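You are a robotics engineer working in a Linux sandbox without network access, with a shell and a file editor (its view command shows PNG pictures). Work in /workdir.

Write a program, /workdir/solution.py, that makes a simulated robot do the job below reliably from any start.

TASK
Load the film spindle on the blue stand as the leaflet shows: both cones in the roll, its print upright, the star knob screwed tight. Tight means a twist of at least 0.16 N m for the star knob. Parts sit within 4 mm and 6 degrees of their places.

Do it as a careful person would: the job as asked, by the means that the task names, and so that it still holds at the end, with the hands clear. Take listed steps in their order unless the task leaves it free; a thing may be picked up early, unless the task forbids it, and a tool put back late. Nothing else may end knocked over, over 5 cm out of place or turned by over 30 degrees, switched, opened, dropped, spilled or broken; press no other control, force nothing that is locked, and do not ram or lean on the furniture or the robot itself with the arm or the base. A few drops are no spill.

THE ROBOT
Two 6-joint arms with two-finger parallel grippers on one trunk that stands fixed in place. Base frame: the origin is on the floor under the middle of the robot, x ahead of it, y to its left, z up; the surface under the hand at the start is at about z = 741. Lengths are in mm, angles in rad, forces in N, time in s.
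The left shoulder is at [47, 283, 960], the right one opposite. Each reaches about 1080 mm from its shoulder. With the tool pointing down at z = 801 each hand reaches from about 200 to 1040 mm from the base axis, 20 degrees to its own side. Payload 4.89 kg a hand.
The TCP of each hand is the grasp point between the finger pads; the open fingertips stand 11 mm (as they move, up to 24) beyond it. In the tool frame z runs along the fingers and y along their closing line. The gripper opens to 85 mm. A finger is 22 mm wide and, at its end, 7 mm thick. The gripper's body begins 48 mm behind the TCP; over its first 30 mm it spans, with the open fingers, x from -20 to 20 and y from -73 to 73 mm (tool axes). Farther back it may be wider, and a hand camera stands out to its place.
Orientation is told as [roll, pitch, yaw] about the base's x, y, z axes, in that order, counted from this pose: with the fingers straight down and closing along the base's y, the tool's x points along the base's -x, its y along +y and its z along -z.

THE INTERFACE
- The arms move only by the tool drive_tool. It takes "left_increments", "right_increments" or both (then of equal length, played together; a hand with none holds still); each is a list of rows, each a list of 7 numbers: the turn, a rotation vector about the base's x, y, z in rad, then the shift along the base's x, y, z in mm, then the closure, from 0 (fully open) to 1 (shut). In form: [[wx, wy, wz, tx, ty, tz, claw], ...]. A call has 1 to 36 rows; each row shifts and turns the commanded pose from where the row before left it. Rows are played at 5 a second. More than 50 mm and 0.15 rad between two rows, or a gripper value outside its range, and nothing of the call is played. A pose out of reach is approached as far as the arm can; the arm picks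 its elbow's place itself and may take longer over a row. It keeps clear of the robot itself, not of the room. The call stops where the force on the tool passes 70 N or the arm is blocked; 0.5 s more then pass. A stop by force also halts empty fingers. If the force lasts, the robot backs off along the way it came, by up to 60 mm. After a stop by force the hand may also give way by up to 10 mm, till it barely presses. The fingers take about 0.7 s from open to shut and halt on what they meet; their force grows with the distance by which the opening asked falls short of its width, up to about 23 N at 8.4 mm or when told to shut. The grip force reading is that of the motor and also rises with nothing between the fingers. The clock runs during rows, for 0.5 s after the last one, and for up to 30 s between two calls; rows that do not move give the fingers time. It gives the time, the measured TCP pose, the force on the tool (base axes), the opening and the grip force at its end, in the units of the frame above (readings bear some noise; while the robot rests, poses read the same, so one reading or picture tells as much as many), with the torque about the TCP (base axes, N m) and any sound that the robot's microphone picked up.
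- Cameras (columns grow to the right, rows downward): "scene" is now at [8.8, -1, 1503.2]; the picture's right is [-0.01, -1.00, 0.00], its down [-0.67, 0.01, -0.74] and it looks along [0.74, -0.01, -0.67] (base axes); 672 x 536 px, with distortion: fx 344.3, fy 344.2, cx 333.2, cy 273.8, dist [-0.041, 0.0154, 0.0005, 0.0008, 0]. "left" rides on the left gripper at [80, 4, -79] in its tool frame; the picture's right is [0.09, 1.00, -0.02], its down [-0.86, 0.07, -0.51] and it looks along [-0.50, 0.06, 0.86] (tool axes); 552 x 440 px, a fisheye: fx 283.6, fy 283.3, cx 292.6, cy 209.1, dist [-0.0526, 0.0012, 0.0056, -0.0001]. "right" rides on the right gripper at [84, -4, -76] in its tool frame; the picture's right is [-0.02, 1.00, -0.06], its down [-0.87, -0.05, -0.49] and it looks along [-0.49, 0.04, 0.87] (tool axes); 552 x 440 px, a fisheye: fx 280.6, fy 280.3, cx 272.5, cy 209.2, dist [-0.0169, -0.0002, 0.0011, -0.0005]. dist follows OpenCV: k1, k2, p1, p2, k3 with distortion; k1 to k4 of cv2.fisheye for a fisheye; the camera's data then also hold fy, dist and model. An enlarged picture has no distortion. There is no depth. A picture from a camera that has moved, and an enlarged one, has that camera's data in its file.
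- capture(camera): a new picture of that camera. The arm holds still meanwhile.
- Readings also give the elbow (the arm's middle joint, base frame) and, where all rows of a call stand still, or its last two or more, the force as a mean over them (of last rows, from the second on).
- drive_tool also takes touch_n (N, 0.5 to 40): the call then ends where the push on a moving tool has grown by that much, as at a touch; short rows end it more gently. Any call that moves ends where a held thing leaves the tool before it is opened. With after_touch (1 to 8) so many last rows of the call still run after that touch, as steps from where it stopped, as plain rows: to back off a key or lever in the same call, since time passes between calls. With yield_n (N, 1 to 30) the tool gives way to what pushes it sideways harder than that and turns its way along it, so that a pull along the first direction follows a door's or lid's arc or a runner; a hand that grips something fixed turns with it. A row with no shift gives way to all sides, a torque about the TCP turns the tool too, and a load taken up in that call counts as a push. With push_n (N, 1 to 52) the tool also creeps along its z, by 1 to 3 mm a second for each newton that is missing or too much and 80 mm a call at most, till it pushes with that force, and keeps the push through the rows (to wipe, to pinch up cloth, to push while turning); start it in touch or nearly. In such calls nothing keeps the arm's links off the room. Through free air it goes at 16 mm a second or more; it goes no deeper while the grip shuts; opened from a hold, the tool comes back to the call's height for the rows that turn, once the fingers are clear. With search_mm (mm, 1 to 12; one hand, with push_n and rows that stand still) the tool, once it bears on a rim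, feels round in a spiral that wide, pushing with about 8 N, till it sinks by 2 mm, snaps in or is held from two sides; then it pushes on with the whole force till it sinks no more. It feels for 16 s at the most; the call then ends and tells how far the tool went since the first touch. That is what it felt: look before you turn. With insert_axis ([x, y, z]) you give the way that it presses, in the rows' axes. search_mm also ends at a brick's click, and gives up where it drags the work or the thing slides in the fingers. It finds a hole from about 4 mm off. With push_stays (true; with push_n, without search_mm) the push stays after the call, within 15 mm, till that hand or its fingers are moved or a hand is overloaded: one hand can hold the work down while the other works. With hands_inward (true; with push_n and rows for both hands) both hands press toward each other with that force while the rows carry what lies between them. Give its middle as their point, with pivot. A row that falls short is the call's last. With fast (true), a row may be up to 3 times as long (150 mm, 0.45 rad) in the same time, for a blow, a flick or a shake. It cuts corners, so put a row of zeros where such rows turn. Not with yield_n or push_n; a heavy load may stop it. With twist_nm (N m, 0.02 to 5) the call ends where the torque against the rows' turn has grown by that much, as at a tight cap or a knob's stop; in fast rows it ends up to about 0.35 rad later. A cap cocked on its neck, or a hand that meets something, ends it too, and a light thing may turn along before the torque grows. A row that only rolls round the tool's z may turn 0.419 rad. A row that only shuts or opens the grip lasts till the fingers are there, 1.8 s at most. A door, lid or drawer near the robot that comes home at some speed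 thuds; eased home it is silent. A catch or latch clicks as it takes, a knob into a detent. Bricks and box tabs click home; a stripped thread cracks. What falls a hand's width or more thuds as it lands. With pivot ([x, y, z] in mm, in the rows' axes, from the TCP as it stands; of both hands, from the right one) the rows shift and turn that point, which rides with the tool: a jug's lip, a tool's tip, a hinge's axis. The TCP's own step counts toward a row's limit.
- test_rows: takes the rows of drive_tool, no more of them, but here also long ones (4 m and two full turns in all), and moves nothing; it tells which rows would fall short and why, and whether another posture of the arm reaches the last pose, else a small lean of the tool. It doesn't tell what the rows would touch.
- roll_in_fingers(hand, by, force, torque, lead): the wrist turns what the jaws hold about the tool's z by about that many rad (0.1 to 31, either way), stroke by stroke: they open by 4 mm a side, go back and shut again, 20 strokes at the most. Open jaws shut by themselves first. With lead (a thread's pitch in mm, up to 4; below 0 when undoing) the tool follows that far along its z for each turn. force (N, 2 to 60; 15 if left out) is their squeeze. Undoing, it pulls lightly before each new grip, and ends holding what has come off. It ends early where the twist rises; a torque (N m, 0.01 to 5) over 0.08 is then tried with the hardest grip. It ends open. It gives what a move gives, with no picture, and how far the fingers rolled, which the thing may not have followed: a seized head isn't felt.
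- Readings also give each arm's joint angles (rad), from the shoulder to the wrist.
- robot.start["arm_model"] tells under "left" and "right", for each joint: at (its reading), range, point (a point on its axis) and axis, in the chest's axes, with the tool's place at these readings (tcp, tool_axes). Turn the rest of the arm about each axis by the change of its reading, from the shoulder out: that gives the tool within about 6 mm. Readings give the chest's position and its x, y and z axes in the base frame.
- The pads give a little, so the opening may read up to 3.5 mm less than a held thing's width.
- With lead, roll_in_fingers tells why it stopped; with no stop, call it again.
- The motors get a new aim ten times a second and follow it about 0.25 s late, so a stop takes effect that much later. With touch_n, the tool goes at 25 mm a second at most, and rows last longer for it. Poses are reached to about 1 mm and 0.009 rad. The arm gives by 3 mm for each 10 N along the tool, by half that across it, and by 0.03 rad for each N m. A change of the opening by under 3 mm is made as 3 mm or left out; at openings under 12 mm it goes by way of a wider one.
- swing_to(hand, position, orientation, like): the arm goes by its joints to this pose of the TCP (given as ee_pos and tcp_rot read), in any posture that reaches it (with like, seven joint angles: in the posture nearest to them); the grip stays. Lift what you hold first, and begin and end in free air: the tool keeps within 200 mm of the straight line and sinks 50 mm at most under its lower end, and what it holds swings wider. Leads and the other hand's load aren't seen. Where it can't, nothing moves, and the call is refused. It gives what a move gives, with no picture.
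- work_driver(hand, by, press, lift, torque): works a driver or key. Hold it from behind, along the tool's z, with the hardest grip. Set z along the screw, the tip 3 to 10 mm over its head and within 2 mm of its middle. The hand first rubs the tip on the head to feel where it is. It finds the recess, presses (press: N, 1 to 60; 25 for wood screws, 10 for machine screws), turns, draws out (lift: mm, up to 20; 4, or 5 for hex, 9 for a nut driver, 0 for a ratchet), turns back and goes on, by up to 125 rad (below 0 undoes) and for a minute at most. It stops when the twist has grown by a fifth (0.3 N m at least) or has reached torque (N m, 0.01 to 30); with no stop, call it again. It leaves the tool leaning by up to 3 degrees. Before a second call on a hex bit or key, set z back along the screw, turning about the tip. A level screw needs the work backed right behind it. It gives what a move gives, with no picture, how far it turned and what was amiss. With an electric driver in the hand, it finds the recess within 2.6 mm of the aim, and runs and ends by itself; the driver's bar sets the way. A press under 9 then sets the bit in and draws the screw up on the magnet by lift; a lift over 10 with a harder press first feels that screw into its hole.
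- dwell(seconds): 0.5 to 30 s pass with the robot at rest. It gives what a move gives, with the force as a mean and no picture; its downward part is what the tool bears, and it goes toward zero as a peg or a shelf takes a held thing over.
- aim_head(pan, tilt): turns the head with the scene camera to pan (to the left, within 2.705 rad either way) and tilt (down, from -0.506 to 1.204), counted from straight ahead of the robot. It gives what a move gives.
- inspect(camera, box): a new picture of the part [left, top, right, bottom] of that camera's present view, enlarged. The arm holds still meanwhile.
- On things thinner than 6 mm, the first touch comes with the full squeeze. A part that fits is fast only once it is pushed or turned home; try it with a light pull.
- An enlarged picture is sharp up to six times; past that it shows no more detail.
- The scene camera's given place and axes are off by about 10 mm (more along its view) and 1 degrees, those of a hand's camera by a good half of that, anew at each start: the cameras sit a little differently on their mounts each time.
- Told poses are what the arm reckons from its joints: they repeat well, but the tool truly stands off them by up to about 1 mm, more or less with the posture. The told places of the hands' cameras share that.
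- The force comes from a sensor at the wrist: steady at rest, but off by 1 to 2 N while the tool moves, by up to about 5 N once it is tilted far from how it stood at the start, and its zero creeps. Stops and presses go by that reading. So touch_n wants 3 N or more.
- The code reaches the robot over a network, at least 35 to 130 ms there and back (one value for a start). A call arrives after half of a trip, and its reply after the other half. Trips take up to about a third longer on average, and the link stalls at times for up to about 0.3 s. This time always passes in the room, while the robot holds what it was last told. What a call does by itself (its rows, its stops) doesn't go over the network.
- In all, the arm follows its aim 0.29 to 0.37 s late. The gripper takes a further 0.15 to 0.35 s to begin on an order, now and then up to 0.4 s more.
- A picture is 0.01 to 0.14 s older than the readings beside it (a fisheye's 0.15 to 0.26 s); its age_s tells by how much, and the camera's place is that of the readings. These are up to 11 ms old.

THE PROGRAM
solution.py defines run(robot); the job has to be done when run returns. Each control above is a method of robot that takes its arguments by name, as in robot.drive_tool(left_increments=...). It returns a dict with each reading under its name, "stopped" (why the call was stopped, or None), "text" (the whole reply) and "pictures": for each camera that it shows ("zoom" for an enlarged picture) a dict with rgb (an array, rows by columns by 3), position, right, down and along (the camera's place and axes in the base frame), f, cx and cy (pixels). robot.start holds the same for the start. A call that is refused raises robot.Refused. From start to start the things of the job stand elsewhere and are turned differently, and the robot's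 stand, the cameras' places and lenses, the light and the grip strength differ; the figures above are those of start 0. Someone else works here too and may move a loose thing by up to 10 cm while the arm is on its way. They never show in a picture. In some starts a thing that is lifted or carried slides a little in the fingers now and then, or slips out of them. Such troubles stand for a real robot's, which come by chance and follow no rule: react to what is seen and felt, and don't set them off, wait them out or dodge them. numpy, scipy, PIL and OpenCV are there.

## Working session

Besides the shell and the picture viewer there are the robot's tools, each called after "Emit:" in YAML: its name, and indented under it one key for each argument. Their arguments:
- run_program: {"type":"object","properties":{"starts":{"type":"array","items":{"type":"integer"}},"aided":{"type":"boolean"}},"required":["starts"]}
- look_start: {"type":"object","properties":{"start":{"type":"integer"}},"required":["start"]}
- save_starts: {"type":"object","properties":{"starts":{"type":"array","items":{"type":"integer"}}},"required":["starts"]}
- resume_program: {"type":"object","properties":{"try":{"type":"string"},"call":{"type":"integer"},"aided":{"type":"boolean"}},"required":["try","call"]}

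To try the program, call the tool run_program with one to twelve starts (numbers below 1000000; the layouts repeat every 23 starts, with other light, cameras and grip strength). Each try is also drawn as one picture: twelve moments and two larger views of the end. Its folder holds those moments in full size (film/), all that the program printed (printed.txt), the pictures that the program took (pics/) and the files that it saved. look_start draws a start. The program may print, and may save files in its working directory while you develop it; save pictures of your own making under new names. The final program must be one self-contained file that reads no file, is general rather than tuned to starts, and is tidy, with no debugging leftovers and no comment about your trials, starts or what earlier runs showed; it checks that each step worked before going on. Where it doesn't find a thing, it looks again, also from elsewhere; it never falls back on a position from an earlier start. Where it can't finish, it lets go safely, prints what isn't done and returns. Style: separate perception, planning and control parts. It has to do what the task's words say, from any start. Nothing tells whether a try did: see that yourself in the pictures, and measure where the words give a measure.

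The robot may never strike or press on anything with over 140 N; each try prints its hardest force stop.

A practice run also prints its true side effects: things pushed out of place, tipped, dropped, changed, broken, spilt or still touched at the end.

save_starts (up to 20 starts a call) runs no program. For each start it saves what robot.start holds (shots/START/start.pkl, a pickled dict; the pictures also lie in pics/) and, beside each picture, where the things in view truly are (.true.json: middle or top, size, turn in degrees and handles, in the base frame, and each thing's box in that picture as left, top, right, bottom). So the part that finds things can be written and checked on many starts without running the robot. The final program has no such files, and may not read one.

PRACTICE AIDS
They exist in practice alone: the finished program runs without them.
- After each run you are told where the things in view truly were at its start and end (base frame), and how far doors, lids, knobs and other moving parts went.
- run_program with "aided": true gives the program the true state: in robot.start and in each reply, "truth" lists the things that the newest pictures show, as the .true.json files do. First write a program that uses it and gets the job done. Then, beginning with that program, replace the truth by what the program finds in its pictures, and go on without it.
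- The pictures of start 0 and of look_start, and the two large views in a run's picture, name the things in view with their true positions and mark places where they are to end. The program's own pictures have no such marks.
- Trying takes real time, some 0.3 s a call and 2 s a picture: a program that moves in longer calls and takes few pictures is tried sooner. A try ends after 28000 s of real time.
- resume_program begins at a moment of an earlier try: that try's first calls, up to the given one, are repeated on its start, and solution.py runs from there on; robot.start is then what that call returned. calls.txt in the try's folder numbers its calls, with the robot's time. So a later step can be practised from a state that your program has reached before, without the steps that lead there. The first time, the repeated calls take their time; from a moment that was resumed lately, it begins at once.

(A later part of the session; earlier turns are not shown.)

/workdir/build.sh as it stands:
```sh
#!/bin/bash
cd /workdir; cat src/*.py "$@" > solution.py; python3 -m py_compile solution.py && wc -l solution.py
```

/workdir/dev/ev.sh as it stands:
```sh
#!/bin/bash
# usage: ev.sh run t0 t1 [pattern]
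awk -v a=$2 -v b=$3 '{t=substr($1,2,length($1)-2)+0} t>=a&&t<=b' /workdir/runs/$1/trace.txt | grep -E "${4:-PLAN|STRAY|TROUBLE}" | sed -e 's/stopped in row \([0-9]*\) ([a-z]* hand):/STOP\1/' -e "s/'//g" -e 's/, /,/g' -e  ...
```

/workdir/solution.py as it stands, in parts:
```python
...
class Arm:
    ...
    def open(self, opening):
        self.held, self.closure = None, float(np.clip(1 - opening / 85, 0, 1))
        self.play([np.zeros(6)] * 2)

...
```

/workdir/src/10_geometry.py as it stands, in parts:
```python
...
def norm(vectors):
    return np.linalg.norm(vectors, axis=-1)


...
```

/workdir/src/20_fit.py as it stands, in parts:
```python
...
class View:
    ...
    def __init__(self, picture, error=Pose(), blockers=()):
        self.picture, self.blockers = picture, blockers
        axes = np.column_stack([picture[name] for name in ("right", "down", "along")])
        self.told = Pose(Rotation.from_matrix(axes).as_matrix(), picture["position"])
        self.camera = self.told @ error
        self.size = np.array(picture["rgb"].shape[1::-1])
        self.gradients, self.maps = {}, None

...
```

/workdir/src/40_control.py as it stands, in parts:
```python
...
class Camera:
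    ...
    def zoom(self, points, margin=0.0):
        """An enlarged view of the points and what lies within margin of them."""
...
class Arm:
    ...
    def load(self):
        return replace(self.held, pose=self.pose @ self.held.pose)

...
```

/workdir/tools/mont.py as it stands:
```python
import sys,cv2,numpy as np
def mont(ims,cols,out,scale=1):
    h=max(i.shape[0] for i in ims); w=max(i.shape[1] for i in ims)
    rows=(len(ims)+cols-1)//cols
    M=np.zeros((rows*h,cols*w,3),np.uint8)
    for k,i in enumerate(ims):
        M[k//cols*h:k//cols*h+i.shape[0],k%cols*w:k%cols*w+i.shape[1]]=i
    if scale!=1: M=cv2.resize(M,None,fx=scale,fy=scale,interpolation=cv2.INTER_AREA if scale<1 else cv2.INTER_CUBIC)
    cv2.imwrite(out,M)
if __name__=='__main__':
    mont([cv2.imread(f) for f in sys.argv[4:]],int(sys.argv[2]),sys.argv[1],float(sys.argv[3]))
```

View /workdir/my/m1.png

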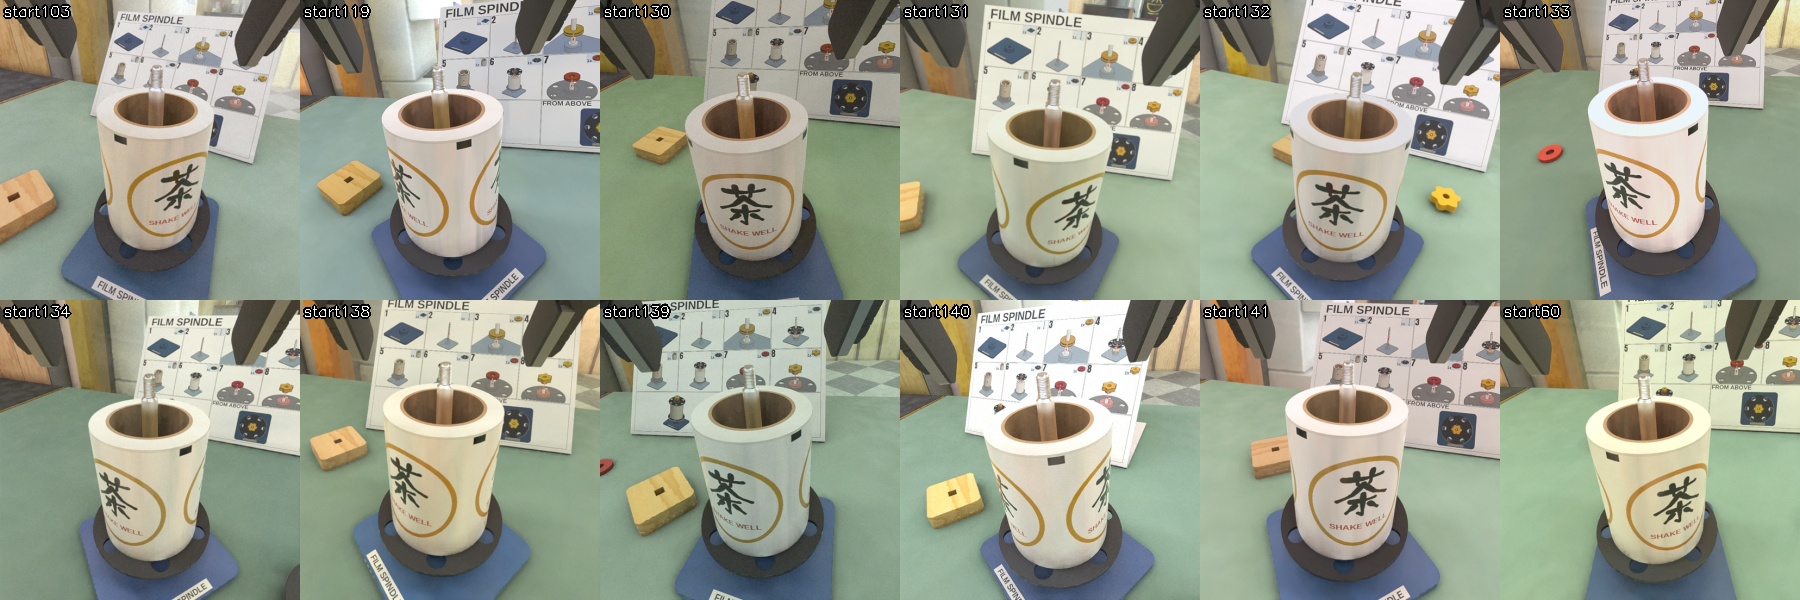

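```bash
cd /workdir && dev/ev.sh 037_start130 60 260 "straighten|measure_fitted|PLAN|slide_home" | awk -f dev/best.awk | cut -c1-170 | head -60;  dev/ev.sh 037_start130 260 700 "measure_fitted<inspect" | awk -f dev/best.awk | cut -c1-170; dev/ev.sh 037_start132 310 335 . | awk -f dev/best.awk | cut -c1-170
```

```text
[69] PLAN fitting 16 spindle sup 0.52 at [876.1 212.5 739.8] slope 0.2>145 yaw -10.3 -> 1.0 left spindle lean 42 az -30 spot 0 to spindle at [738.8 -9.8 741.8] slope 0.0>
[110] mv slide_home<put_on l 5 {touch_n: 6} p [733.1,-10.9,843.7] r [0.002,-0.707,0.051] F [-0.2,0.9,2.4] Tz -0.08 w 12.8 STOP5 the 
[118] fit 22 measure_fitted<inspect spindle sup 0.91 at [738.7 -10. 741.3] slope 1.3>161 yaw 22.5 d [0.2 0.1 0.6]
[121] mv travel<straighten l 9 p [734.4,-9.1,980.1] r [0.002,0.005,-0.394] F [0.1,0.1,-0.3] Tz -0.02 w 85.2 
[123] mv straighten<inspect l 6 {touch_n: 4} p [734.2,-7.9,956.3] r [-0.007,0.002,-0.403] F [-0.4,0.4,0.0] Tz 0.0 w 85.2 
[126] mv straighten<inspect l 3 p [734.2,-7.9,956.4] r [-0.007,0.002,-0.403] F [-0.3,0.2,0.2] Tz 0.0 w 8.3 
[128] mv straighten<inspect l 6 p [738.2,-10.0,956.5] r [0.002,0.0,-0.394] F [-0.8,0.4,0.0] Tz -0.02 w 8.3 
[129] mv let_go<straighten l 2 p [739.2,-9.9,956.3] r [0.002,0.0,-0.394] F [-0.6,0.4,0.1] Tz 0.0 w 24.0 
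[131] mv let_go<straighten l 3 p [739.0,-10.0,987.7] r [0.002,0.0,-0.394] F [0.1,0.1,-0.5] Tz -0.01 w 24.0 
[133] mv let_go<straighten l 2 p [739.0,-10.0,987.6] r [0.002,0.0,-0.394] F [-0.3,0.2,-0.4] Tz -0.01 w 85.2 
[135] fit 23 measure_fitted<inspect spindle sup 0.89 at [738.7 -9.9 741.4] slope 1.1>-169 yaw 22.5 d [0.2 0.1 0.7]
[141] PLAN fitting 25 pulley sup 0.75 at [984.1 9. 733.1] slope 0.0>28 -> 0.9 left pulley lean 42 az -30 spot 0 to pulley at [738.8 -9.8 764.1] slope 0.0>0 az -30
[175] mv slide_home<put_on l 36 {touch_n: 6} p [732.9,-7.7,787.8] r [0.002,-0.74,-0.522] F [-2.0,0.9,2.5] Tz 0.04 w 49.6 STOP36 the 
[184] fit 29 measure_fitted<inspect pulley sup 0.96 at [738.2 -10.5 764.2] slope 0.2>144 d [-0.3 -0.4 -5.7]
[189] PLAN fitting 31 plate~ sup 0.77 at [838.4 407.3 733.1] slope 0.3>66 -> 0.8 left plate~ lean 42 az 0 spot 0 to plate~ at [738.8 -9.8 775.2] slope 0.0>0 az -15
[222] mv slide_home<put_on l 34 {touch_n: 6} p [732.0,-9.0,823.0] r [0.003,-0.743,-0.265] F [-0.6,0.9,2.4] Tz -0.04 w 45.6 STOP34 the 
[230] fit 35 measure_fitted<inspect plate~ sup 0.75 at [738.6 -9.9 774.2] slope 0.3>-43 d [0.1 0.2 -6.8]
[234] PLAN fitting 37 roll sup 0.83 at [905. -228.7 733.1] slope 0.5>54 -> 0.8 right roll lean 42 az 15 spot 1 to roll at [738.8 -9.8 788.3] slope 0.0>0 az 15
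[276] fit 41 measure_fitted<inspect roll sup 0.92 at [738.5 -9.7 787.5] slope 0.2>40 d [-0.3 0.1 -7.8]
[318] fit 47 measure_fitted<inspect plate sup 0.65 at [738.7 -9.8 885.6] slope 0.1>35 d [-0.2 -0. -6.5]
[358] fit 53 measure_fitted<inspect red disc sup 0.89 at [738.8 -9.7 919.5] slope 0.1>76 d [0.3 0.3 -0.2]
[656] fit 68 measure_fitted<inspect knob sup 0.96 at [738.5 -9.7 929.2] slope 0.1>159 yaw 88.0 d [-0.4 0.1 0.3]
[310] mv travel<face r 22 p [696.3,-372.8,971.5] r [0.002,-0.524,-1.131] F [0.4,0.6,-0.7] Tz 0.0 w 84.9 
[310] STRAY [50,51] [737.8 -461.4 783.2] roll~ sup 0.94 at [689.6 -491.3 782.4] slope 89.9>31 
[310] PLAN fitting 51 roll~ sup 0.94 at [689.6 -491.3 782.4] slope 89.9>31 -> 5.2 right roll lean 42 az -149 spot 0 to roll at [779.3 -19.1 790.1] slope 0.0>0 az 15
[320] mv take<fetch r 2 p [696.3,-372.8,971.7] r [0.002,-0.524,-1.131] F [0.2,1.0,-0.7] Tz 0.0 w 42.5 
[326] mv travel<take r 25 p [672.7,-549.5,846.6] r [0.0,0.84,-2.602] F [-1.2,3.8,1.5] Tz -0.44 w 42.5 
[326] fit 52 measure_loose<take roll~ sup 0.94 at [689.4 -491.1 782.6] slope 89.8>31 d [-0.2 0.2 0.1]
[327] mv take<fetch r 3 p [685.6,-541.2,827.4] r [-0.002,0.84,-2.611] F [-1.8,3.7,0.3] Tz -0.47 w 42.5 
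[328] mv take<fetch r 10 {touch_n: 4} p [693.2,-536.9,818.2] r [-0.002,0.84,-2.611] F [-0.5,3.4,1.0] Tz -0.38 w 42.5 STOP5 the 
[328] TROUBLE the fingers met something on their way down to the roll
[330] mv let_go<free_hands r 2 p [693.1,-537.1,818.3] r [-0.002,0.84,-2.611] F [-0.5,3.5,0.7] Tz -0.4 w 58.3 
[333] mv let_go<free_hands r 10 p [692.8,-536.8,996.9] r [-0.002,0.84,-2.611] F [-1.3,3.7,0.4] Tz -0.46 w 58.3 
[334] mv let_go<free_hands r 2 p [692.8,-536.8,996.9] r [-0.002,0.84,-2.611] F [-1.0,3.5,0.4] Tz -0.43 w 85.2 
```

```bash
cd /workdir && ./build.sh && python3 -c "import ast;ast.parse(open('solution.py').read())" && awk 'length>120' solution.py | wc -l; grep -n "open(\|pickle\|truth\|imwrite\|print(" solution.py | grep -v "arm.open\|def open\|read_print"; grep -n "#" solution.py | grep -v "====\|# ----" | cut -c1-150; python3 -m pyflakes solution.py 2>&1 | head -3
```

```text
1926 solution.py
0
1231:        print(f"Trouble: {trouble}.")
1926:    print(f"Not done: {undone}." if undone else "Done: the spindle is loaded and the star knob is tight.")
23:# Geometry
29:HAND_EYE = np.array([82.0, 0.0, -78.0])  # about where a hand's camera sits in the tool frame
346:# Perception
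614:# How a resting thing shows from above: its colour fills one ring, at that height, and not the other.
720:    plain = {STAND, LEAFLET}  # things against which the part stands out, by colour or by size
879:# Planning
882:# With this lean the spindle passes by the hand while a part goes all the way down it.
886:# The leaflet's steps. seat is the height of the fitted part's underside over the table;
887:# leans are those with which a hand can fit it.
900:# How the fingers take a shape from its top: the width between the pads, the most lean, and the
901:# spots for the fingertips (aside from the axis, over the underside), best first.
1218:# Control
1284:        self.held = None  # the thing in the fingers, placed in the tool frame
1423:    # The views by which a hand's camera is calibrated: aim beside the stand, azimuth, lean and distance.
1429:        self.stands = {}  # the stand as each arm measures it
1625:    # Offsets (ahead, aside, turn) for further tries when a part does not go on at once.
1722:            self.body.travel(arm, arm.holding_at(rot, foot + 80 * UP))  # it may slide far down in the fingers
1760:                return  # the thread has already caught
python3.13: No module named pyflakes
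```

Emit:
run_program:
  starts: [20,21,22,1005,1010,1017,1020,1026,1030,1031,1032,1034]

```text
start 20: the program ran to its end; ended at 661 s after 285 calls; force stops 0; side effects: none; picture: runs/038_start20/film.png
truly, at the start (base frame, mm): 
truly, at the end (base frame, mm): spindle middle [838.0, 102.0, 863.0], turned -2.0 degrees; brass pulley middle [838.0, 102.0, 785.0], turned -146.0 degrees; side plate middle [838.0, 102.0, 810.0], turned 5.0 degrees; printed film roll middle [839.0, 102.0, 869.0], turned -179.0 degrees; side plate middle [839.0, 102.0, 928.0], turned -74.0 degrees; red brake disc middle [839.0, 102.0, 951.0], turned -37.0 degrees; star knob middle [838.0, 102.0, 967.0], turned -78.0 degrees
Trouble: the side plate is no longer where it was.
Done: the spindle is loaded and the star knob is tight.

start 21: the program ran to its end; ended at 678 s after 296 calls; force stops 0; side effects: none; picture: runs/038_start21/film.png
truly, at the start (base frame, mm): 
truly, at the end (base frame, mm): spindle middle [796.0, -10.0, 853.0], turned -79.0 degrees; brass pulley middle [797.0, -11.0, 777.0], turned -152.0 degrees; side plate middle [796.0, -10.0, 801.0], turned -17.0 degrees; printed film roll middle [796.0, -10.0, 859.0], turned 44.0 degrees; side plate middle [796.0, -10.0, 917.0], turned -98.0 degrees; red brake disc middle [796.0, -10.0, 939.0], turned -169.0 degrees; star knob middle [796.0, -10.0, 955.0], turned 96.0 degrees
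Trouble: the red disc slipped out of the fingers.
Done: the spindle is loaded and the star knob is tight.

start 22: the program ran to its end; ended at 622 s after 263 calls; force stops 0; side effects: none; picture: runs/038_start22/film.png
truly, at the start (base frame, mm): spindle middle [940.0, 285.0, 847.0], turned 143.0 degrees; brass pulley middle [629.0, 262.0, 740.0], turned 53.0 degrees; side plate middle [708.0, 416.0, 753.0], turned 139.0 degrees; printed film roll middle [917.0, -127.0, 797.0], turned -86.0 degrees; side plate middle [752.0, -233.0, 753.0], turned -107.0 degrees; red brake disc middle [1005.0, 51.0, 738.0], turned -109.0 degrees; star knob middle [666.0, 147.0, 745.0], turned -134.0 degrees; loading stand middle [790.0, 63.0, 748.0], turned -65.0 degrees
truly, at the end (base frame, mm): spindle middle [790.0, 63.0, 849.0], turned 111.0 degrees; brass pulley middle [791.0, 63.0, 773.0], turned 50.0 degrees; side plate middle [790.0, 63.0, 798.0], turned 121.0 degrees; printed film roll middle [791.0, 63.0, 855.0], turned -87.0 degrees; side plate middle [790.0, 63.0, 913.0], turned -108.0 degrees; red brake disc middle [790.0, 63.0, 936.0], turned -82.0 degrees; star knob middle [790.0, 63.0, 951.0], turned 16.0 degrees
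Done: the spindle is loaded and the star knob is tight.

start 1005: the program ran to its end; ended at 761 s after 369 calls; force stops 0; side effects: none; picture: runs/038_start1005/film.png
truly, at the start (base frame, mm): 
truly, at the end (base frame, mm): spindle middle [865.0, -55.0, 858.0], turned -109.0 degrees; brass pulley middle [865.0, -55.0, 782.0], turned -45.0 degrees; side plate middle [866.0, -55.0, 806.0], turned 125.0 degrees; printed film roll middle [866.0, -55.0, 864.0], turned -165.0 degrees; side plate middle [866.0, -55.0, 922.0], turned -69.0 degrees; red brake disc middle [866.0, -55.0, 945.0], turned -75.0 degrees; star knob middle [865.0, -55.0, 960.0], turned 158.0 degrees
Done: the spindle is loaded and the star knob is tight.

start 1010: the program ran to its end; ended at 602 s after 258 calls; force stops 0; side effects: none; picture: runs/038_start1010/film.png
truly, at the start (base frame, mm): 
truly, at the end (base frame, mm): spindle middle [796.0, -10.0, 853.0], turned -79.0 degrees; brass pulley middle [797.0, -11.0, 777.0], turned -150.0 degrees; side plate middle [797.0, -10.0, 801.0], turned -15.0 degrees; printed film roll middle [797.0, -10.0, 859.0], turned 47.0 degrees; side plate middle [797.0, -10.0, 917.0], turned -96.0 degrees; red brake disc middle [797.0, -10.0, 939.0], turned -169.0 degrees; star knob middle [796.0, -10.0, 955.0], turned 102.0 degrees
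Done: the spindle is loaded and the star knob is tight.

start 1017: the program ran to its end; ended at 734 s after 317 calls; force stops 0; side effects: none; picture: runs/038_start1017/film.png
truly, at the start (base frame, mm): 
truly, at the end (base frame, mm): spindle middle [750.0, 189.0, 858.0], turned -169.0 degrees; brass pulley middle [750.0, 190.0, 782.0], turned 94.0 degrees; side plate middle [750.0, 190.0, 807.0], turned 128.0 degrees; printed film roll middle [750.0, 189.0, 864.0], turned -90.0 degrees; side plate middle [750.0, 189.0, 922.0], turned -49.0 degrees; red brake disc middle [750.0, 189.0, 945.0], turned -70.0 degrees; star knob middle [750.0, 189.0, 960.0], turned 47.0 degrees
Trouble: the side plate slipped out of the fingers.
Done: the spindle is loaded and the star knob is tight.

start 1020: the program ran to its end; ended at 634 s after 264 calls; force stops 0; side effects: none; picture: runs/038_start1020/film.png
truly, at the start (base frame, mm): 
truly, at the end (base frame, mm): spindle middle [756.0, 124.0, 846.0], turned 54.0 degrees; brass pulley middle [756.0, 125.0, 771.0], turned -63.0 degrees; side plate middle [756.0, 124.0, 795.0], turned -141.0 degrees; printed film roll middle [757.0, 124.0, 852.0], turned -54.0 degrees; side plate middle [756.0, 124.0, 909.0], turned -54.0 degrees; red brake disc middle [756.0, 124.0, 932.0], turned -166.0 degrees; star knob middle [756.0, 124.0, 947.0], turned 33.0 degrees
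Done: the spindle is loaded and the star knob is tight.

start 1026: the program ran to its end; ended at 741 s after 309 calls; force stops 0; side effects: none; picture: runs/038_start1026/film.png
truly, at the start (base frame, mm): 
truly, at the end (base frame, mm): spindle middle [771.0, -145.0, 860.0], turned 95.0 degrees; brass pulley middle [771.0, -145.0, 786.0], turned -176.0 degrees; side plate middle [771.0, -145.0, 810.0], turned 95.0 degrees; printed film roll middle [771.0, -144.0, 866.0], turned -179.0 degrees; side plate middle [771.0, -145.0, 922.0], turned -61.0 degrees; red brake disc middle [771.0, -145.0, 944.0], turned 42.0 degrees; star knob middle [771.0, -145.0, 959.0], turned -13.0 degrees
Trouble: the side plate slipped out of the fingers.
Done: the spindle is loaded and the star knob is tight.

start 1030: the program ran to its end; ended at 648 s after 279 calls; force stops 0; side effects: none; picture: runs/038_start1030/film.png
truly, at the start (base frame, mm): 
truly, at the end (base frame, mm): spindle middle [783.0, 25.0, 848.0], turned -143.0 degrees; brass pulley middle [783.0, 25.0, 771.0], turned -62.0 degrees; side plate middle [783.0, 25.0, 796.0], turned 162.0 degrees; printed film roll middle [783.0, 25.0, 854.0], turned 139.0 degrees; side plate middle [783.0, 25.0, 911.0], turned -95.0 degrees; red brake disc middle [783.0, 25.0, 934.0], turned 121.0 degrees; star knob middle [783.0, 25.0, 949.0], turned -80.0 degrees
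Done: the spindle is loaded and the star knob is tight.

start 1031: the program ran to its end; ended at 650 s after 279 calls; force stops 0; side effects: none; picture: runs/038_start1031/film.png
truly, at the start (base frame, mm): 
truly, at the end (base frame, mm): spindle middle [758.0, 80.0, 855.0], turned -130.0 degrees; brass pulley middle [757.0, 80.0, 780.0], turned -24.0 degrees; side plate middle [758.0, 80.0, 804.0], turned -27.0 degrees; printed film roll middle [758.0, 80.0, 861.0], turned -107.0 degrees; side plate middle [758.0, 80.0, 919.0], turned -69.0 degrees; red brake disc middle [758.0, 80.0, 941.0], turned 117.0 degrees; star knob middle [758.0, 80.0, 956.0], turned -69.0 degrees
Trouble: the brass pulley slipped out of the fingers.
Done: the spindle is loaded and the star knob is tight.

start 1032: the program ran to its end; ended at 762 s after 340 calls; force stops 0; side effects: none; picture: runs/038_start1032/film.png
truly, at the start (base frame, mm): 
truly, at the end (base frame, mm): spindle middle [838.0, 102.0, 863.0], turned -2.0 degrees; brass pulley middle [838.0, 102.0, 785.0], turned -146.0 degrees; side plate middle [838.0, 102.0, 810.0], turned -3.0 degrees; printed film roll middle [838.0, 103.0, 869.0], turned -180.0 degrees; side plate middle [838.0, 102.0, 928.0], turned -90.0 degrees; red brake disc middle [838.0, 102.0, 951.0], turned -36.0 degrees; star knob middle [838.0, 102.0, 967.0], turned -77.0 degrees
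Trouble: the side plate slipped out of the fingers.
Trouble: the side plate slipped out of the fingers.
Trouble: the red disc slipped out of the fingers.
Done: the spindle is loaded and the star knob is tight.

start 1034: the program ran to its end; ended at 599 s after 260 calls; force stops 0; side effects: none; picture: runs/038_start1034/film.png
truly, at the start (base frame, mm): spindle middle [940.0, 285.0, 847.0], turned 143.0 degrees; brass pulley middle [629.0, 262.0, 740.0], turned 53.0 degrees; side plate middle [708.0, 416.0, 753.0], turned 139.0 degrees; printed film roll middle [917.0, -127.0, 797.0], turned -86.0 degrees; side plate middle [752.0, -233.0, 753.0], turned -107.0 degrees; red brake disc middle [1005.0, 51.0, 738.0], turned -109.0 degrees; star knob middle [666.0, 147.0, 745.0], turned -134.0 degrees
truly, at the end (base frame, mm): spindle middle [790.0, 63.0, 849.0], turned 111.0 degrees; brass pulley middle [791.0, 63.0, 773.0], turned 49.0 degrees; side plate middle [790.0, 63.0, 798.0], turned 120.0 degrees; printed film roll middle [790.0, 63.0, 855.0], turned -87.0 degrees; side plate middle [790.0, 63.0, 913.0], turned -111.0 degrees; red brake disc middle [790.0, 63.0, 936.0], turned -82.0 degrees; star knob middle [790.0, 63.0, 951.0], turned 18.0 degrees
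Done: the spindle is loaded and the star knob is tight.
```

```bash
cd /workdir && ls runs/038_start20/film | tail -4; ls runs/038_start20/pics | tail -4; cat dev/ends.py
```

```text
08_328s.png
09_409s.png
10_549s.png
11_661s.png
293_zoom.json
293_zoom.png
329_zoom.json
329_zoom.png
from show import *
ims=[]
for d in sorted(glob.glob(f'/workdir/runs/{sys.argv[1]}*')):
    L=load(d+'/log.pkl')
    l=[l for l in L if l['tag']=='measure_fitted<inspect' and l['fits'][0]['fit'][0]=='film roll'][-1]
    ims.append(draw(view(l),[],[],300,d.split('_')[-1]))
mont(ims,6,'/workdir/my/m1.png')
```

View /workdir/runs/038_start20/film.png

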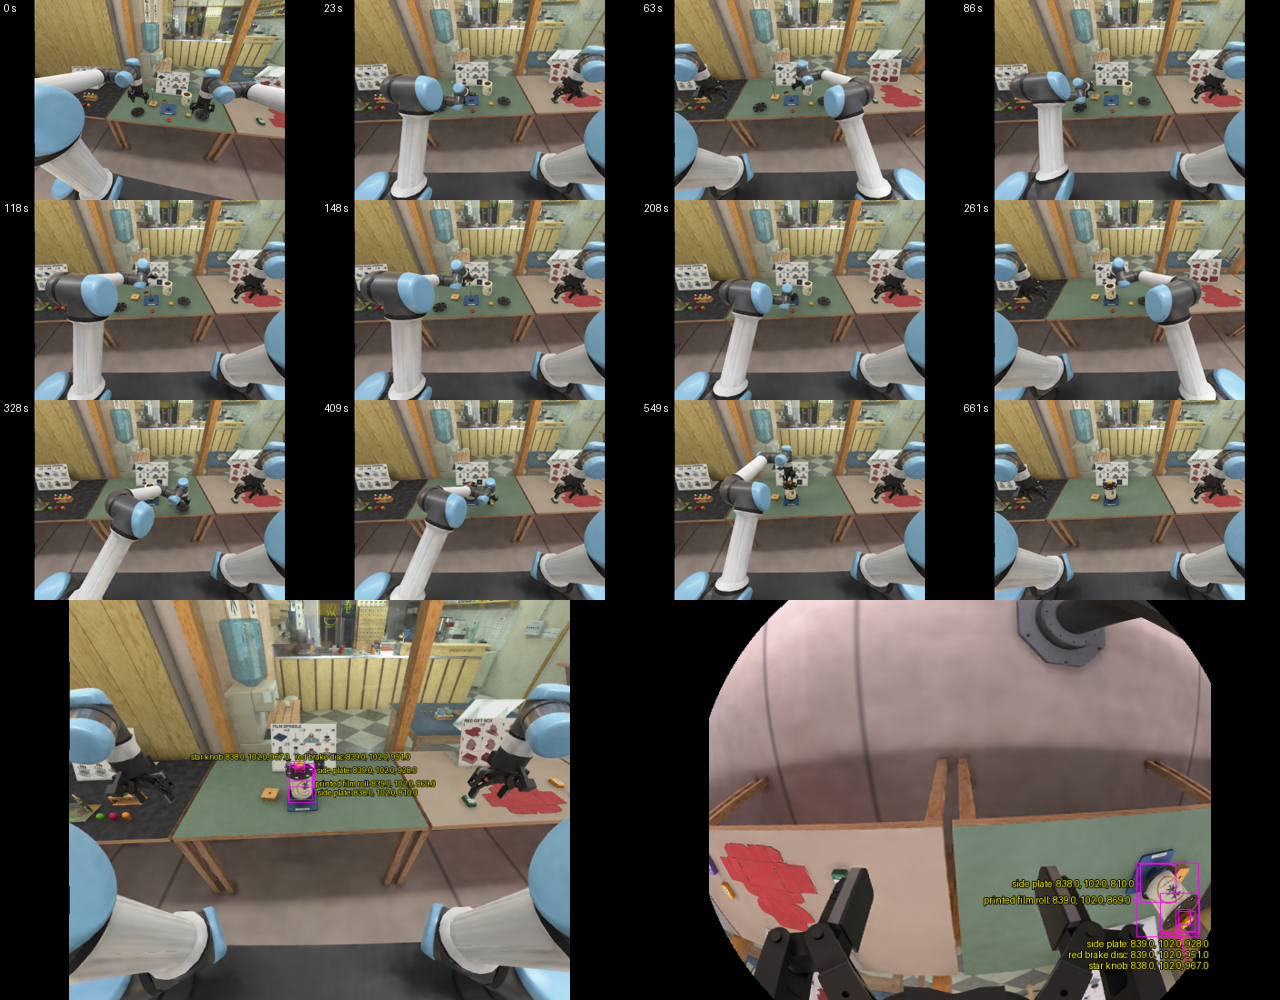

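```bash
cd /workdir/dev && cat > ends2.py <<'E'
from lib import *
import json
XY={20:(838,102,869),21:(796,-10,859),22:(790,63,855),1005:(865,-55,864),1010:(796,-10,859),1017:(750,189,864),1020:(756,124,852),1026:(771,-145,866),1030:(783,25,854),1031:(758,80,861),1032:(838,102,869),1034:(790,63,855)}
ims=[]
for s,c in XY.items():
    best=[]
    fs=sorted(glob.glob(f'/workdir/runs/038_start{s}/pics/*zoom.json'))
    for f in fs:
        j=json.load(open(f)); d=np.array(j['position'])-c
        best.append((abs(norm(d)-225)+abs(d[2]-210)*0+abs(np.degrees(np.arccos(d[2]/norm(d)))-49)+ (int(os.path.basename(f)[:3])<110)*500,f))
    f=min(best)[1]; im=cv2.imread(f[:-4]+'png')[::-1,::-1]; im=cv2.resize(im,None,fx=310/max(im.shape),fy=310/max(im.shape),interpolation=cv2.INTER_AREA)
    cv2.putText(im,f'{s} {os.path.basename(f)[:3]}/{len(fs)}',(3,16),0,0.5,(0,0,255),2); ims.append(im)
mont(ims,6,'/workdir/my/m1.png')
E
python3 ends2.py
```

```text
(no output)
```

View /workdir/my/m1.png

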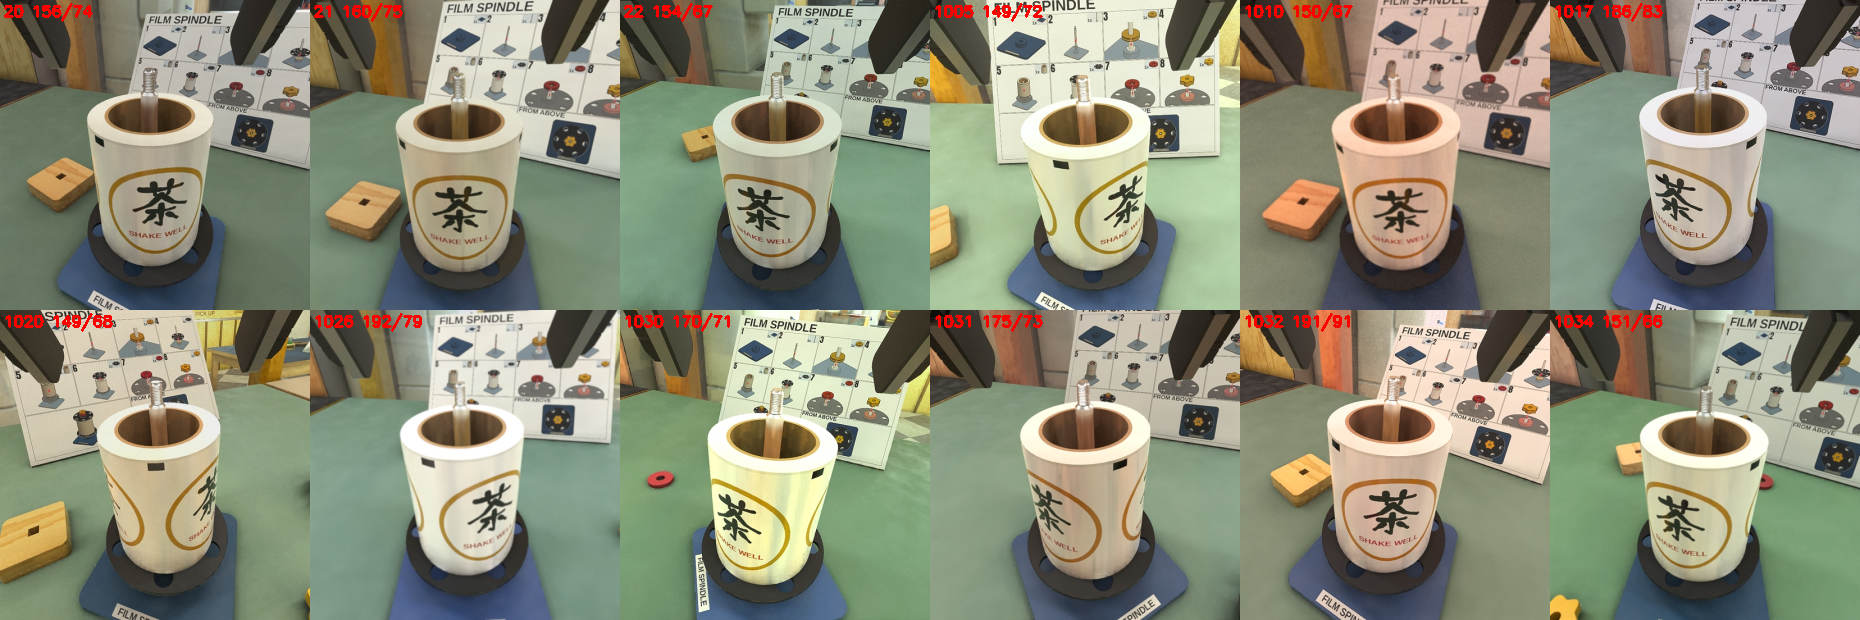

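Emit:
run_program:
  starts: [2300,2301,2302,2303,2304,2306,2307,2309,2310,2312,2313,2317]

```text
start 2300: the program ran to its end; ended at 576 s after 253 calls; force stops 0; side effects: none; picture: runs/039_start2300/film.png
truly, at the start (base frame, mm): 
truly, at the end (base frame, mm): spindle middle [798.0, -112.0, 859.0], turned 50.0 degrees; brass pulley middle [798.0, -112.0, 781.0], turned 26.0 degrees; side plate middle [798.0, -112.0, 806.0], turned 7.0 degrees; printed film roll middle [798.0, -111.0, 865.0], turned 4.0 degrees; side plate middle [798.0, -112.0, 923.0], turned -78.0 degrees; red brake disc middle [798.0, -112.0, 947.0], turned -58.0 degrees; star knob middle [798.0, -112.0, 962.0], turned -35.0 degrees
Done: the spindle is loaded and the star knob is tight.

start 2301: the program ran to its end; ended at 743 s after 338 calls; force stops 0; side effects: none; picture: runs/039_start2301/film.png
truly, at the start (base frame, mm): 
truly, at the end (base frame, mm): spindle middle [879.0, -11.0, 847.0], turned 81.0 degrees; brass pulley middle [879.0, -11.0, 772.0], turned -23.0 degrees; side plate middle [879.0, -11.0, 796.0], turned 133.0 degrees; printed film roll middle [880.0, -11.0, 853.0], turned 15.0 degrees; side plate middle [879.0, -11.0, 910.0], turned -57.0 degrees; red brake disc middle [879.0, -11.0, 933.0], turned 39.0 degrees; star knob middle [879.0, -11.0, 948.0], turned -101.0 degrees
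Done: the spindle is loaded and the star knob is tight.

start 2302: the program ran to its end; ended at 684 s after 288 calls; force stops 0; side effects: none; picture: runs/039_start2302/film.png
truly, at the start (base frame, mm): 
truly, at the end (base frame, mm): spindle middle [738.0, 70.0, 862.0], turned 59.0 degrees; brass pulley middle [738.0, 70.0, 783.0], turned -76.0 degrees; side plate middle [738.0, 71.0, 809.0], turned -176.0 degrees; printed film roll middle [739.0, 71.0, 868.0], turned -14.0 degrees; side plate middle [738.0, 70.0, 927.0], turned -67.0 degrees; red brake disc middle [738.0, 70.0, 951.0], turned -76.0 degrees; star knob middle [738.0, 70.0, 966.0], turned 102.0 degrees
Trouble: the side plate is no longer where it was.
Done: the spindle is loaded and the star knob is tight.

start 2303: the program ran to its end; ended at 615 s after 263 calls; force stops 0; side effects: none; picture: runs/039_start2303/film.png
truly, at the start (base frame, mm): 
truly, at the end (base frame, mm): spindle middle [766.0, -49.0, 854.0], turned 39.0 degrees; brass pulley middle [766.0, -49.0, 775.0], turned -156.0 degrees; side plate middle [766.0, -49.0, 801.0], turned 132.0 degrees; printed film roll middle [766.0, -49.0, 860.0], turned 164.0 degrees; side plate middle [766.0, -49.0, 919.0], turned -106.0 degrees; red brake disc middle [766.0, -49.0, 943.0], turned 109.0 degrees; star knob middle [766.0, -49.0, 958.0], turned -60.0 degrees
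Done: the spindle is loaded and the star knob is tight.

start 2304: the program ran to its end; ended at 766 s after 351 calls; force stops 0; side effects: none; picture: runs/039_start2304/film.png
truly, at the start (base frame, mm): 
truly, at the end (base frame, mm): spindle middle [851.0, -6.0, 855.0], turned 48.0 degrees; brass pulley middle [851.0, -6.0, 777.0], turned -85.0 degrees; side plate middle [851.0, -6.0, 803.0], turned -165.0 degrees; printed film roll middle [852.0, -5.0, 861.0], turned 114.0 degrees; side plate middle [851.0, -5.0, 920.0], turned -73.0 degrees; red brake disc middle [851.0, -6.0, 943.0], turned -80.0 degrees; star knob middle [851.0, -6.0, 959.0], turned -47.0 degrees
Done: the spindle is loaded and the star knob is tight.

start 2306: the program ran to its end; ended at 654 s after 267 calls; force stops 0; side effects: none; picture: runs/039_start2306/film.png
truly, at the start (base frame, mm): spindle middle [856.0, 94.0, 852.0], turned -78.0 degrees; brass pulley middle [654.0, 104.0, 747.0], turned 145.0 degrees; side plate middle [729.0, 358.0, 760.0], turned -20.0 degrees; printed film roll middle [904.0, -254.0, 803.0], turned -143.0 degrees; side plate middle [694.0, -397.0, 760.0], turned -84.0 degrees; red brake disc middle [701.0, -210.0, 745.0], turned -157.0 degrees; star knob middle [619.0, -198.0, 751.0], turned 174.0 degrees; loading stand middle [735.0, -22.0, 754.0], turned -147.0 degrees
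truly, at the end (base frame, mm): spindle middle [735.0, -22.0, 854.0], turned -61.0 degrees; brass pulley middle [735.0, -22.0, 779.0], turned 144.0 degrees; side plate middle [735.0, -22.0, 803.0], turned -45.0 degrees; printed film roll middle [735.0, -21.0, 860.0], turned -131.0 degrees; side plate middle [735.0, -22.0, 916.0], turned -74.0 degrees; red brake disc middle [735.0, -22.0, 939.0], turned -157.0 degrees; star knob middle [735.0, -22.0, 953.0], turned 56.0 degrees
Done: the spindle is loaded and the star knob is tight.

start 2307: the program ran to its end; ended at 572 s after 256 calls; force stops 0; side effects: none; picture: runs/039_start2307/film.png
truly, at the start (base frame, mm): spindle middle [937.0, 52.0, 850.0], turned 81.0 degrees; brass pulley middle [767.0, -208.0, 745.0], turned 171.0 degrees; side plate middle [727.0, 181.0, 758.0], turned 51.0 degrees; printed film roll middle [911.0, -264.0, 801.0], turned -28.0 degrees; side plate middle [720.0, -406.0, 758.0], turned -82.0 degrees; red brake disc middle [894.0, 194.0, 743.0], turned -102.0 degrees; star knob middle [633.0, -221.0, 750.0], turned -111.0 degrees; loading stand middle [803.0, -69.0, 753.0], turned -97.0 degrees
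truly, at the end (base frame, mm): spindle middle [803.0, -69.0, 852.0], turned 79.0 degrees; brass pulley middle [803.0, -69.0, 777.0], turned 153.0 degrees; side plate middle [803.0, -70.0, 802.0], turned 48.0 degrees; printed film roll middle [803.0, -69.0, 858.0], turned -29.0 degrees; side plate middle [803.0, -70.0, 915.0], turned -71.0 degrees; red brake disc middle [803.0, -69.0, 937.0], turned -106.0 degrees; star knob middle [803.0, -69.0, 952.0], turned -99.0 degrees
Done: the spindle is loaded and the star knob is tight.

start 2309: the program ran to its end; ended at 660 s after 290 calls; force stops 0; side effects: none; picture: runs/039_start2309/film.png
truly, at the start (base frame, mm): spindle middle [750.0, 172.0, 850.0], turned -177.0 degrees; brass pulley middle [764.0, -208.0, 745.0], turned -125.0 degrees; side plate middle [804.0, 334.0, 757.0], turned 50.0 degrees; printed film roll middle [934.0, -254.0, 801.0], turned 117.0 degrees; side plate middle [729.0, -328.0, 757.0], turned -96.0 degrees; red brake disc middle [848.0, 107.0, 743.0], turned 55.0 degrees; star knob middle [693.0, -201.0, 749.0], turned 12.0 degrees; spindle holder middle [750.0, 172.0, 751.0], turned -90.0 degrees; loading stand middle [823.0, -57.0, 752.0], turned -49.0 degrees
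truly, at the end (base frame, mm): spindle middle [823.0, -57.0, 852.0], turned 127.0 degrees; brass pulley middle [823.0, -57.0, 777.0], turned -113.0 degrees; side plate middle [823.0, -57.0, 801.0], turned 27.0 degrees; printed film roll middle [823.0, -57.0, 857.0], turned 112.0 degrees; side plate middle [823.0, -57.0, 914.0], turned -89.0 degrees; red brake disc middle [823.0, -57.0, 936.0], turned 66.0 degrees; star knob middle [823.0, -57.0, 951.0], turned 2.0 degrees
Done: the spindle is loaded and the star knob is tight.

start 2310: the program ran to its end; ended at 633 s after 259 calls; force stops 0; side effects: none; picture: runs/039_start2310/film.png
truly, at the start (base frame, mm): spindle middle [914.0, 293.0, 841.0], turned 64.0 degrees; brass pulley middle [726.0, 308.0, 737.0], turned 140.0 degrees; side plate middle [739.0, 487.0, 750.0], turned -132.0 degrees; printed film roll middle [921.0, 2.0, 792.0], turned 134.0 degrees; side plate middle [882.0, -195.0, 750.0], turned -80.0 degrees; red brake disc middle [604.0, 135.0, 735.0], turned -72.0 degrees; star knob middle [719.0, -38.0, 742.0], turned 147.0 degrees; loading stand middle [809.0, 126.0, 745.0], turned -129.0 degrees
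truly, at the end (base frame, mm): spindle middle [809.0, 126.0, 843.0], turned 47.0 degrees; brass pulley middle [809.0, 126.0, 769.0], turned 136.0 degrees; side plate middle [809.0, 126.0, 793.0], turned -151.0 degrees; printed film roll middle [809.0, 126.0, 848.0], turned 135.0 degrees; side plate middle [809.0, 126.0, 904.0], turned -70.0 degrees; red brake disc middle [809.0, 126.0, 926.0], turned -74.0 degrees; star knob middle [809.0, 126.0, 941.0], turned -64.0 degrees
Done: the spindle is loaded and the star knob is tight.

start 2312: the program ran to its end; ended at 683 s after 285 calls; force stops 0; side effects: none; picture: runs/039_start2312/film.png
truly, at the start (base frame, mm): spindle middle [879.0, 249.0, 860.0], turned 26.0 degrees; brass pulley middle [769.0, 216.0, 755.0], turned 152.0 degrees; side plate middle [705.0, 401.0, 768.0], turned 116.0 degrees; printed film roll middle [901.0, -135.0, 811.0], turned -146.0 degrees; side plate middle [711.0, -140.0, 768.0], turned -96.0 degrees; red brake disc middle [989.0, -9.0, 753.0], turned 55.0 degrees; star knob middle [589.0, 25.0, 759.0], turned -96.0 degrees; spindle holder middle [879.0, 249.0, 761.0], turned -65.0 degrees
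truly, at the end (base frame, mm): spindle middle [834.0, 36.0, 862.0], turned 37.0 degrees; brass pulley middle [834.0, 36.0, 787.0], turned 147.0 degrees; side plate middle [834.0, 36.0, 811.0], turned 97.0 degrees; printed film roll middle [834.0, 37.0, 868.0], turned -147.0 degrees; side plate middle [834.0, 37.0, 925.0], turned -99.0 degrees; red brake disc middle [834.0, 36.0, 947.0], turned 37.0 degrees; star knob middle [834.0, 36.0, 962.0], turned 166.0 degrees
Trouble: the side plate is no longer where it was.
Done: the spindle is loaded and the star knob is tight.

start 2313: the program ran to its end; ended at 686 s after 297 calls; force stops 0; side effects: none; picture: runs/039_start2313/film.png
truly, at the start (base frame, mm): spindle middle [934.0, 165.0, 849.0], turned -101.0 degrees; brass pulley middle [761.0, 233.0, 745.0], turned -120.0 degrees; side plate middle [675.0, 352.0, 757.0], turned -165.0 degrees; printed film roll middle [922.0, -125.0, 800.0], turned 146.0 degrees; side plate middle [694.0, -323.0, 757.0], turned -96.0 degrees; red brake disc middle [800.0, -124.0, 743.0], turned 178.0 degrees; star knob middle [695.0, -126.0, 749.0], turned -96.0 degrees; loading stand middle [707.0, 67.0, 752.0], turned -120.0 degrees; spindle holder middle [934.0, 165.0, 751.0], turned -97.0 degrees
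truly, at the end (base frame, mm): spindle middle [707.0, 67.0, 851.0], turned -124.0 degrees; brass pulley middle [707.0, 67.0, 777.0], turned -138.0 degrees; side plate middle [707.0, 68.0, 801.0], turned 172.0 degrees; printed film roll middle [708.0, 68.0, 857.0], turned 145.0 degrees; side plate middle [707.0, 68.0, 913.0], turned -96.0 degrees; red brake disc middle [707.0, 68.0, 935.0], turned 175.0 degrees; star knob middle [707.0, 67.0, 950.0], turned -26.0 degrees
Trouble: the side plate is no longer where it was.
Trouble: the side plate slipped out of the fingers.
Done: the spindle is loaded and the star knob is tight.

start 2317: the program ran to its end; ended at 578 s after 250 calls; force stops 0; side effects: none; picture: runs/039_start2317/film.png
truly, at the start (base frame, mm): spindle middle [923.0, 127.0, 846.0], turned 82.0 degrees; brass pulley middle [685.0, 115.0, 739.0], turned -128.0 degrees; side plate middle [645.0, 289.0, 752.0], turned -119.0 degrees; printed film roll middle [876.0, -329.0, 796.0], turned -51.0 degrees; side plate middle [687.0, -318.0, 752.0], turned -120.0 degrees; red brake disc middle [577.0, -9.0, 737.0], turned -97.0 degrees; star knob middle [909.0, -132.0, 744.0], turned 103.0 degrees; loading stand middle [780.0, -20.0, 747.0], turned -107.0 degrees; spindle holder middle [923.0, 127.0, 746.0], turned -98.0 degrees
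truly, at the end (base frame, mm): spindle middle [780.0, -20.0, 847.0], turned 69.0 degrees; brass pulley middle [780.0, -21.0, 772.0], turned -127.0 degrees; side plate middle [780.0, -20.0, 796.0], turned -135.0 degrees; printed film roll middle [780.0, -20.0, 853.0], turned -39.0 degrees; side plate middle [780.0, -20.0, 911.0], turned -109.0 degrees; red brake disc middle [780.0, -20.0, 933.0], turned -101.0 degrees; star knob middle [780.0, -20.0, 948.0], turned 92.0 degrees
Done: the spindle is loaded and the star knob is tight.
```

```bash
cd /workdir/dev && sed -i 's/^XY=.*/XY={2300:(798,-111,865),2301:(880,-11,853),2302:(739,71,868),2303:(766,-49,860),2304:(852,-5,861),2306:(735,-21,860),2307:(803,-69,858),2309:(823,-57,857),2310:(809,126,848),2312:(834,37,868),2313:(708,68,857),2317:(780,-20,853)}/; s/038_start/039_start/' ends2.py && python3 ends2.py; cd ..; cmp solution.py runs/039_start2317/solution.py && cmp solution.py runs/038_start20/solution.py && echo same; grep -c "hooks\|_say" solution.py; for p in slipped "no longer" "^Done"; do echo "$p: tries $(grep -l "$p" runs/03[89]_*/printed.txt | wc -l), events $(cat runs/03[89]_*/printed.txt | grep -o "$p" | wc -l)"; done; grep -h slipped runs/03[89]_*/printed.txt | sort | uniq -c
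```

```text
same
0
slipped: tries 6, events 8
no longer: tries 4, events 4
^Done: tries 24, events 24
      1 Trouble: the brass pulley slipped out of the fingers.
      2 Trouble: the red disc slipped out of the fingers.
      5 Trouble: the side plate slipped out of the fingers.
```

View /workdir/my/m1.png

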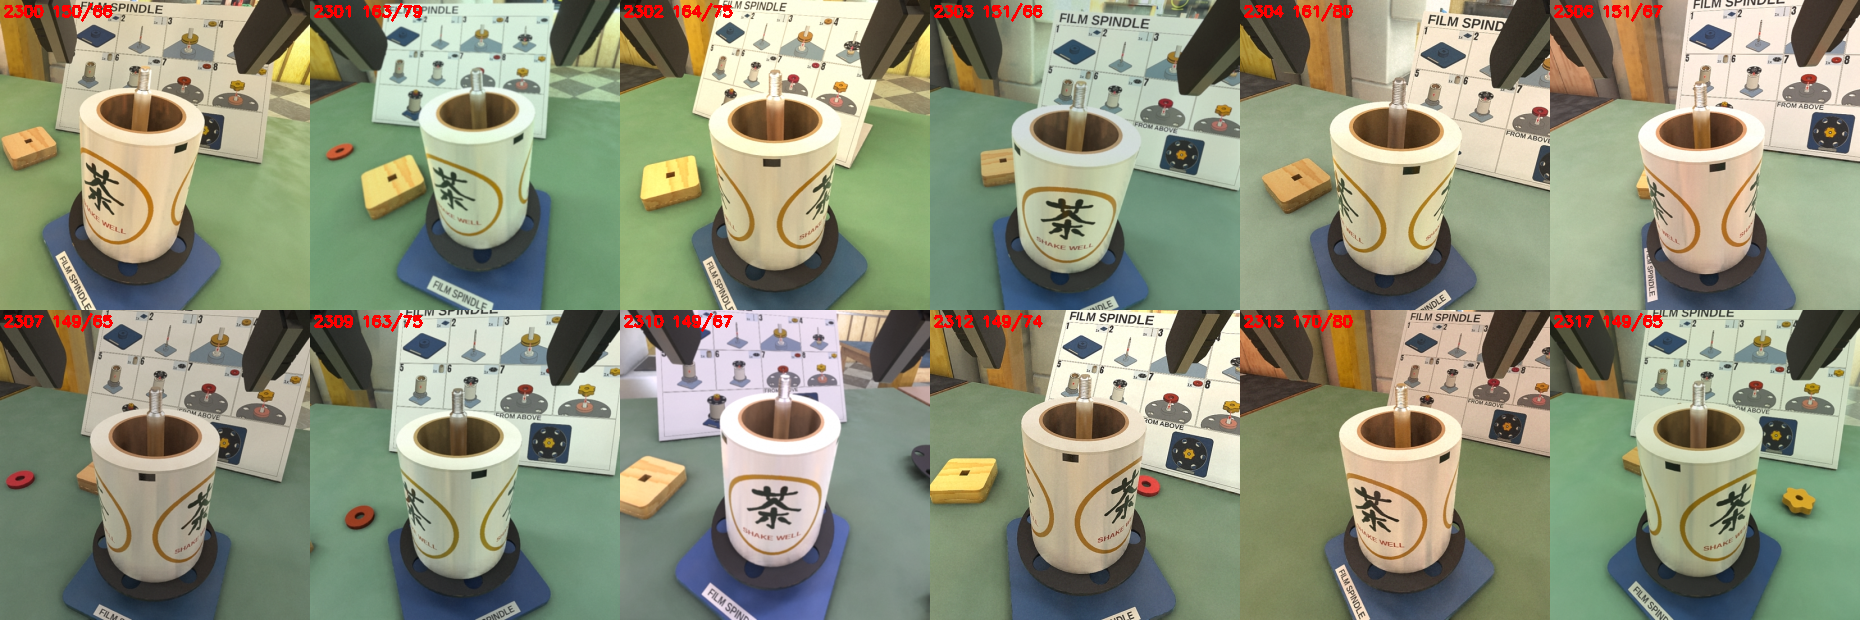

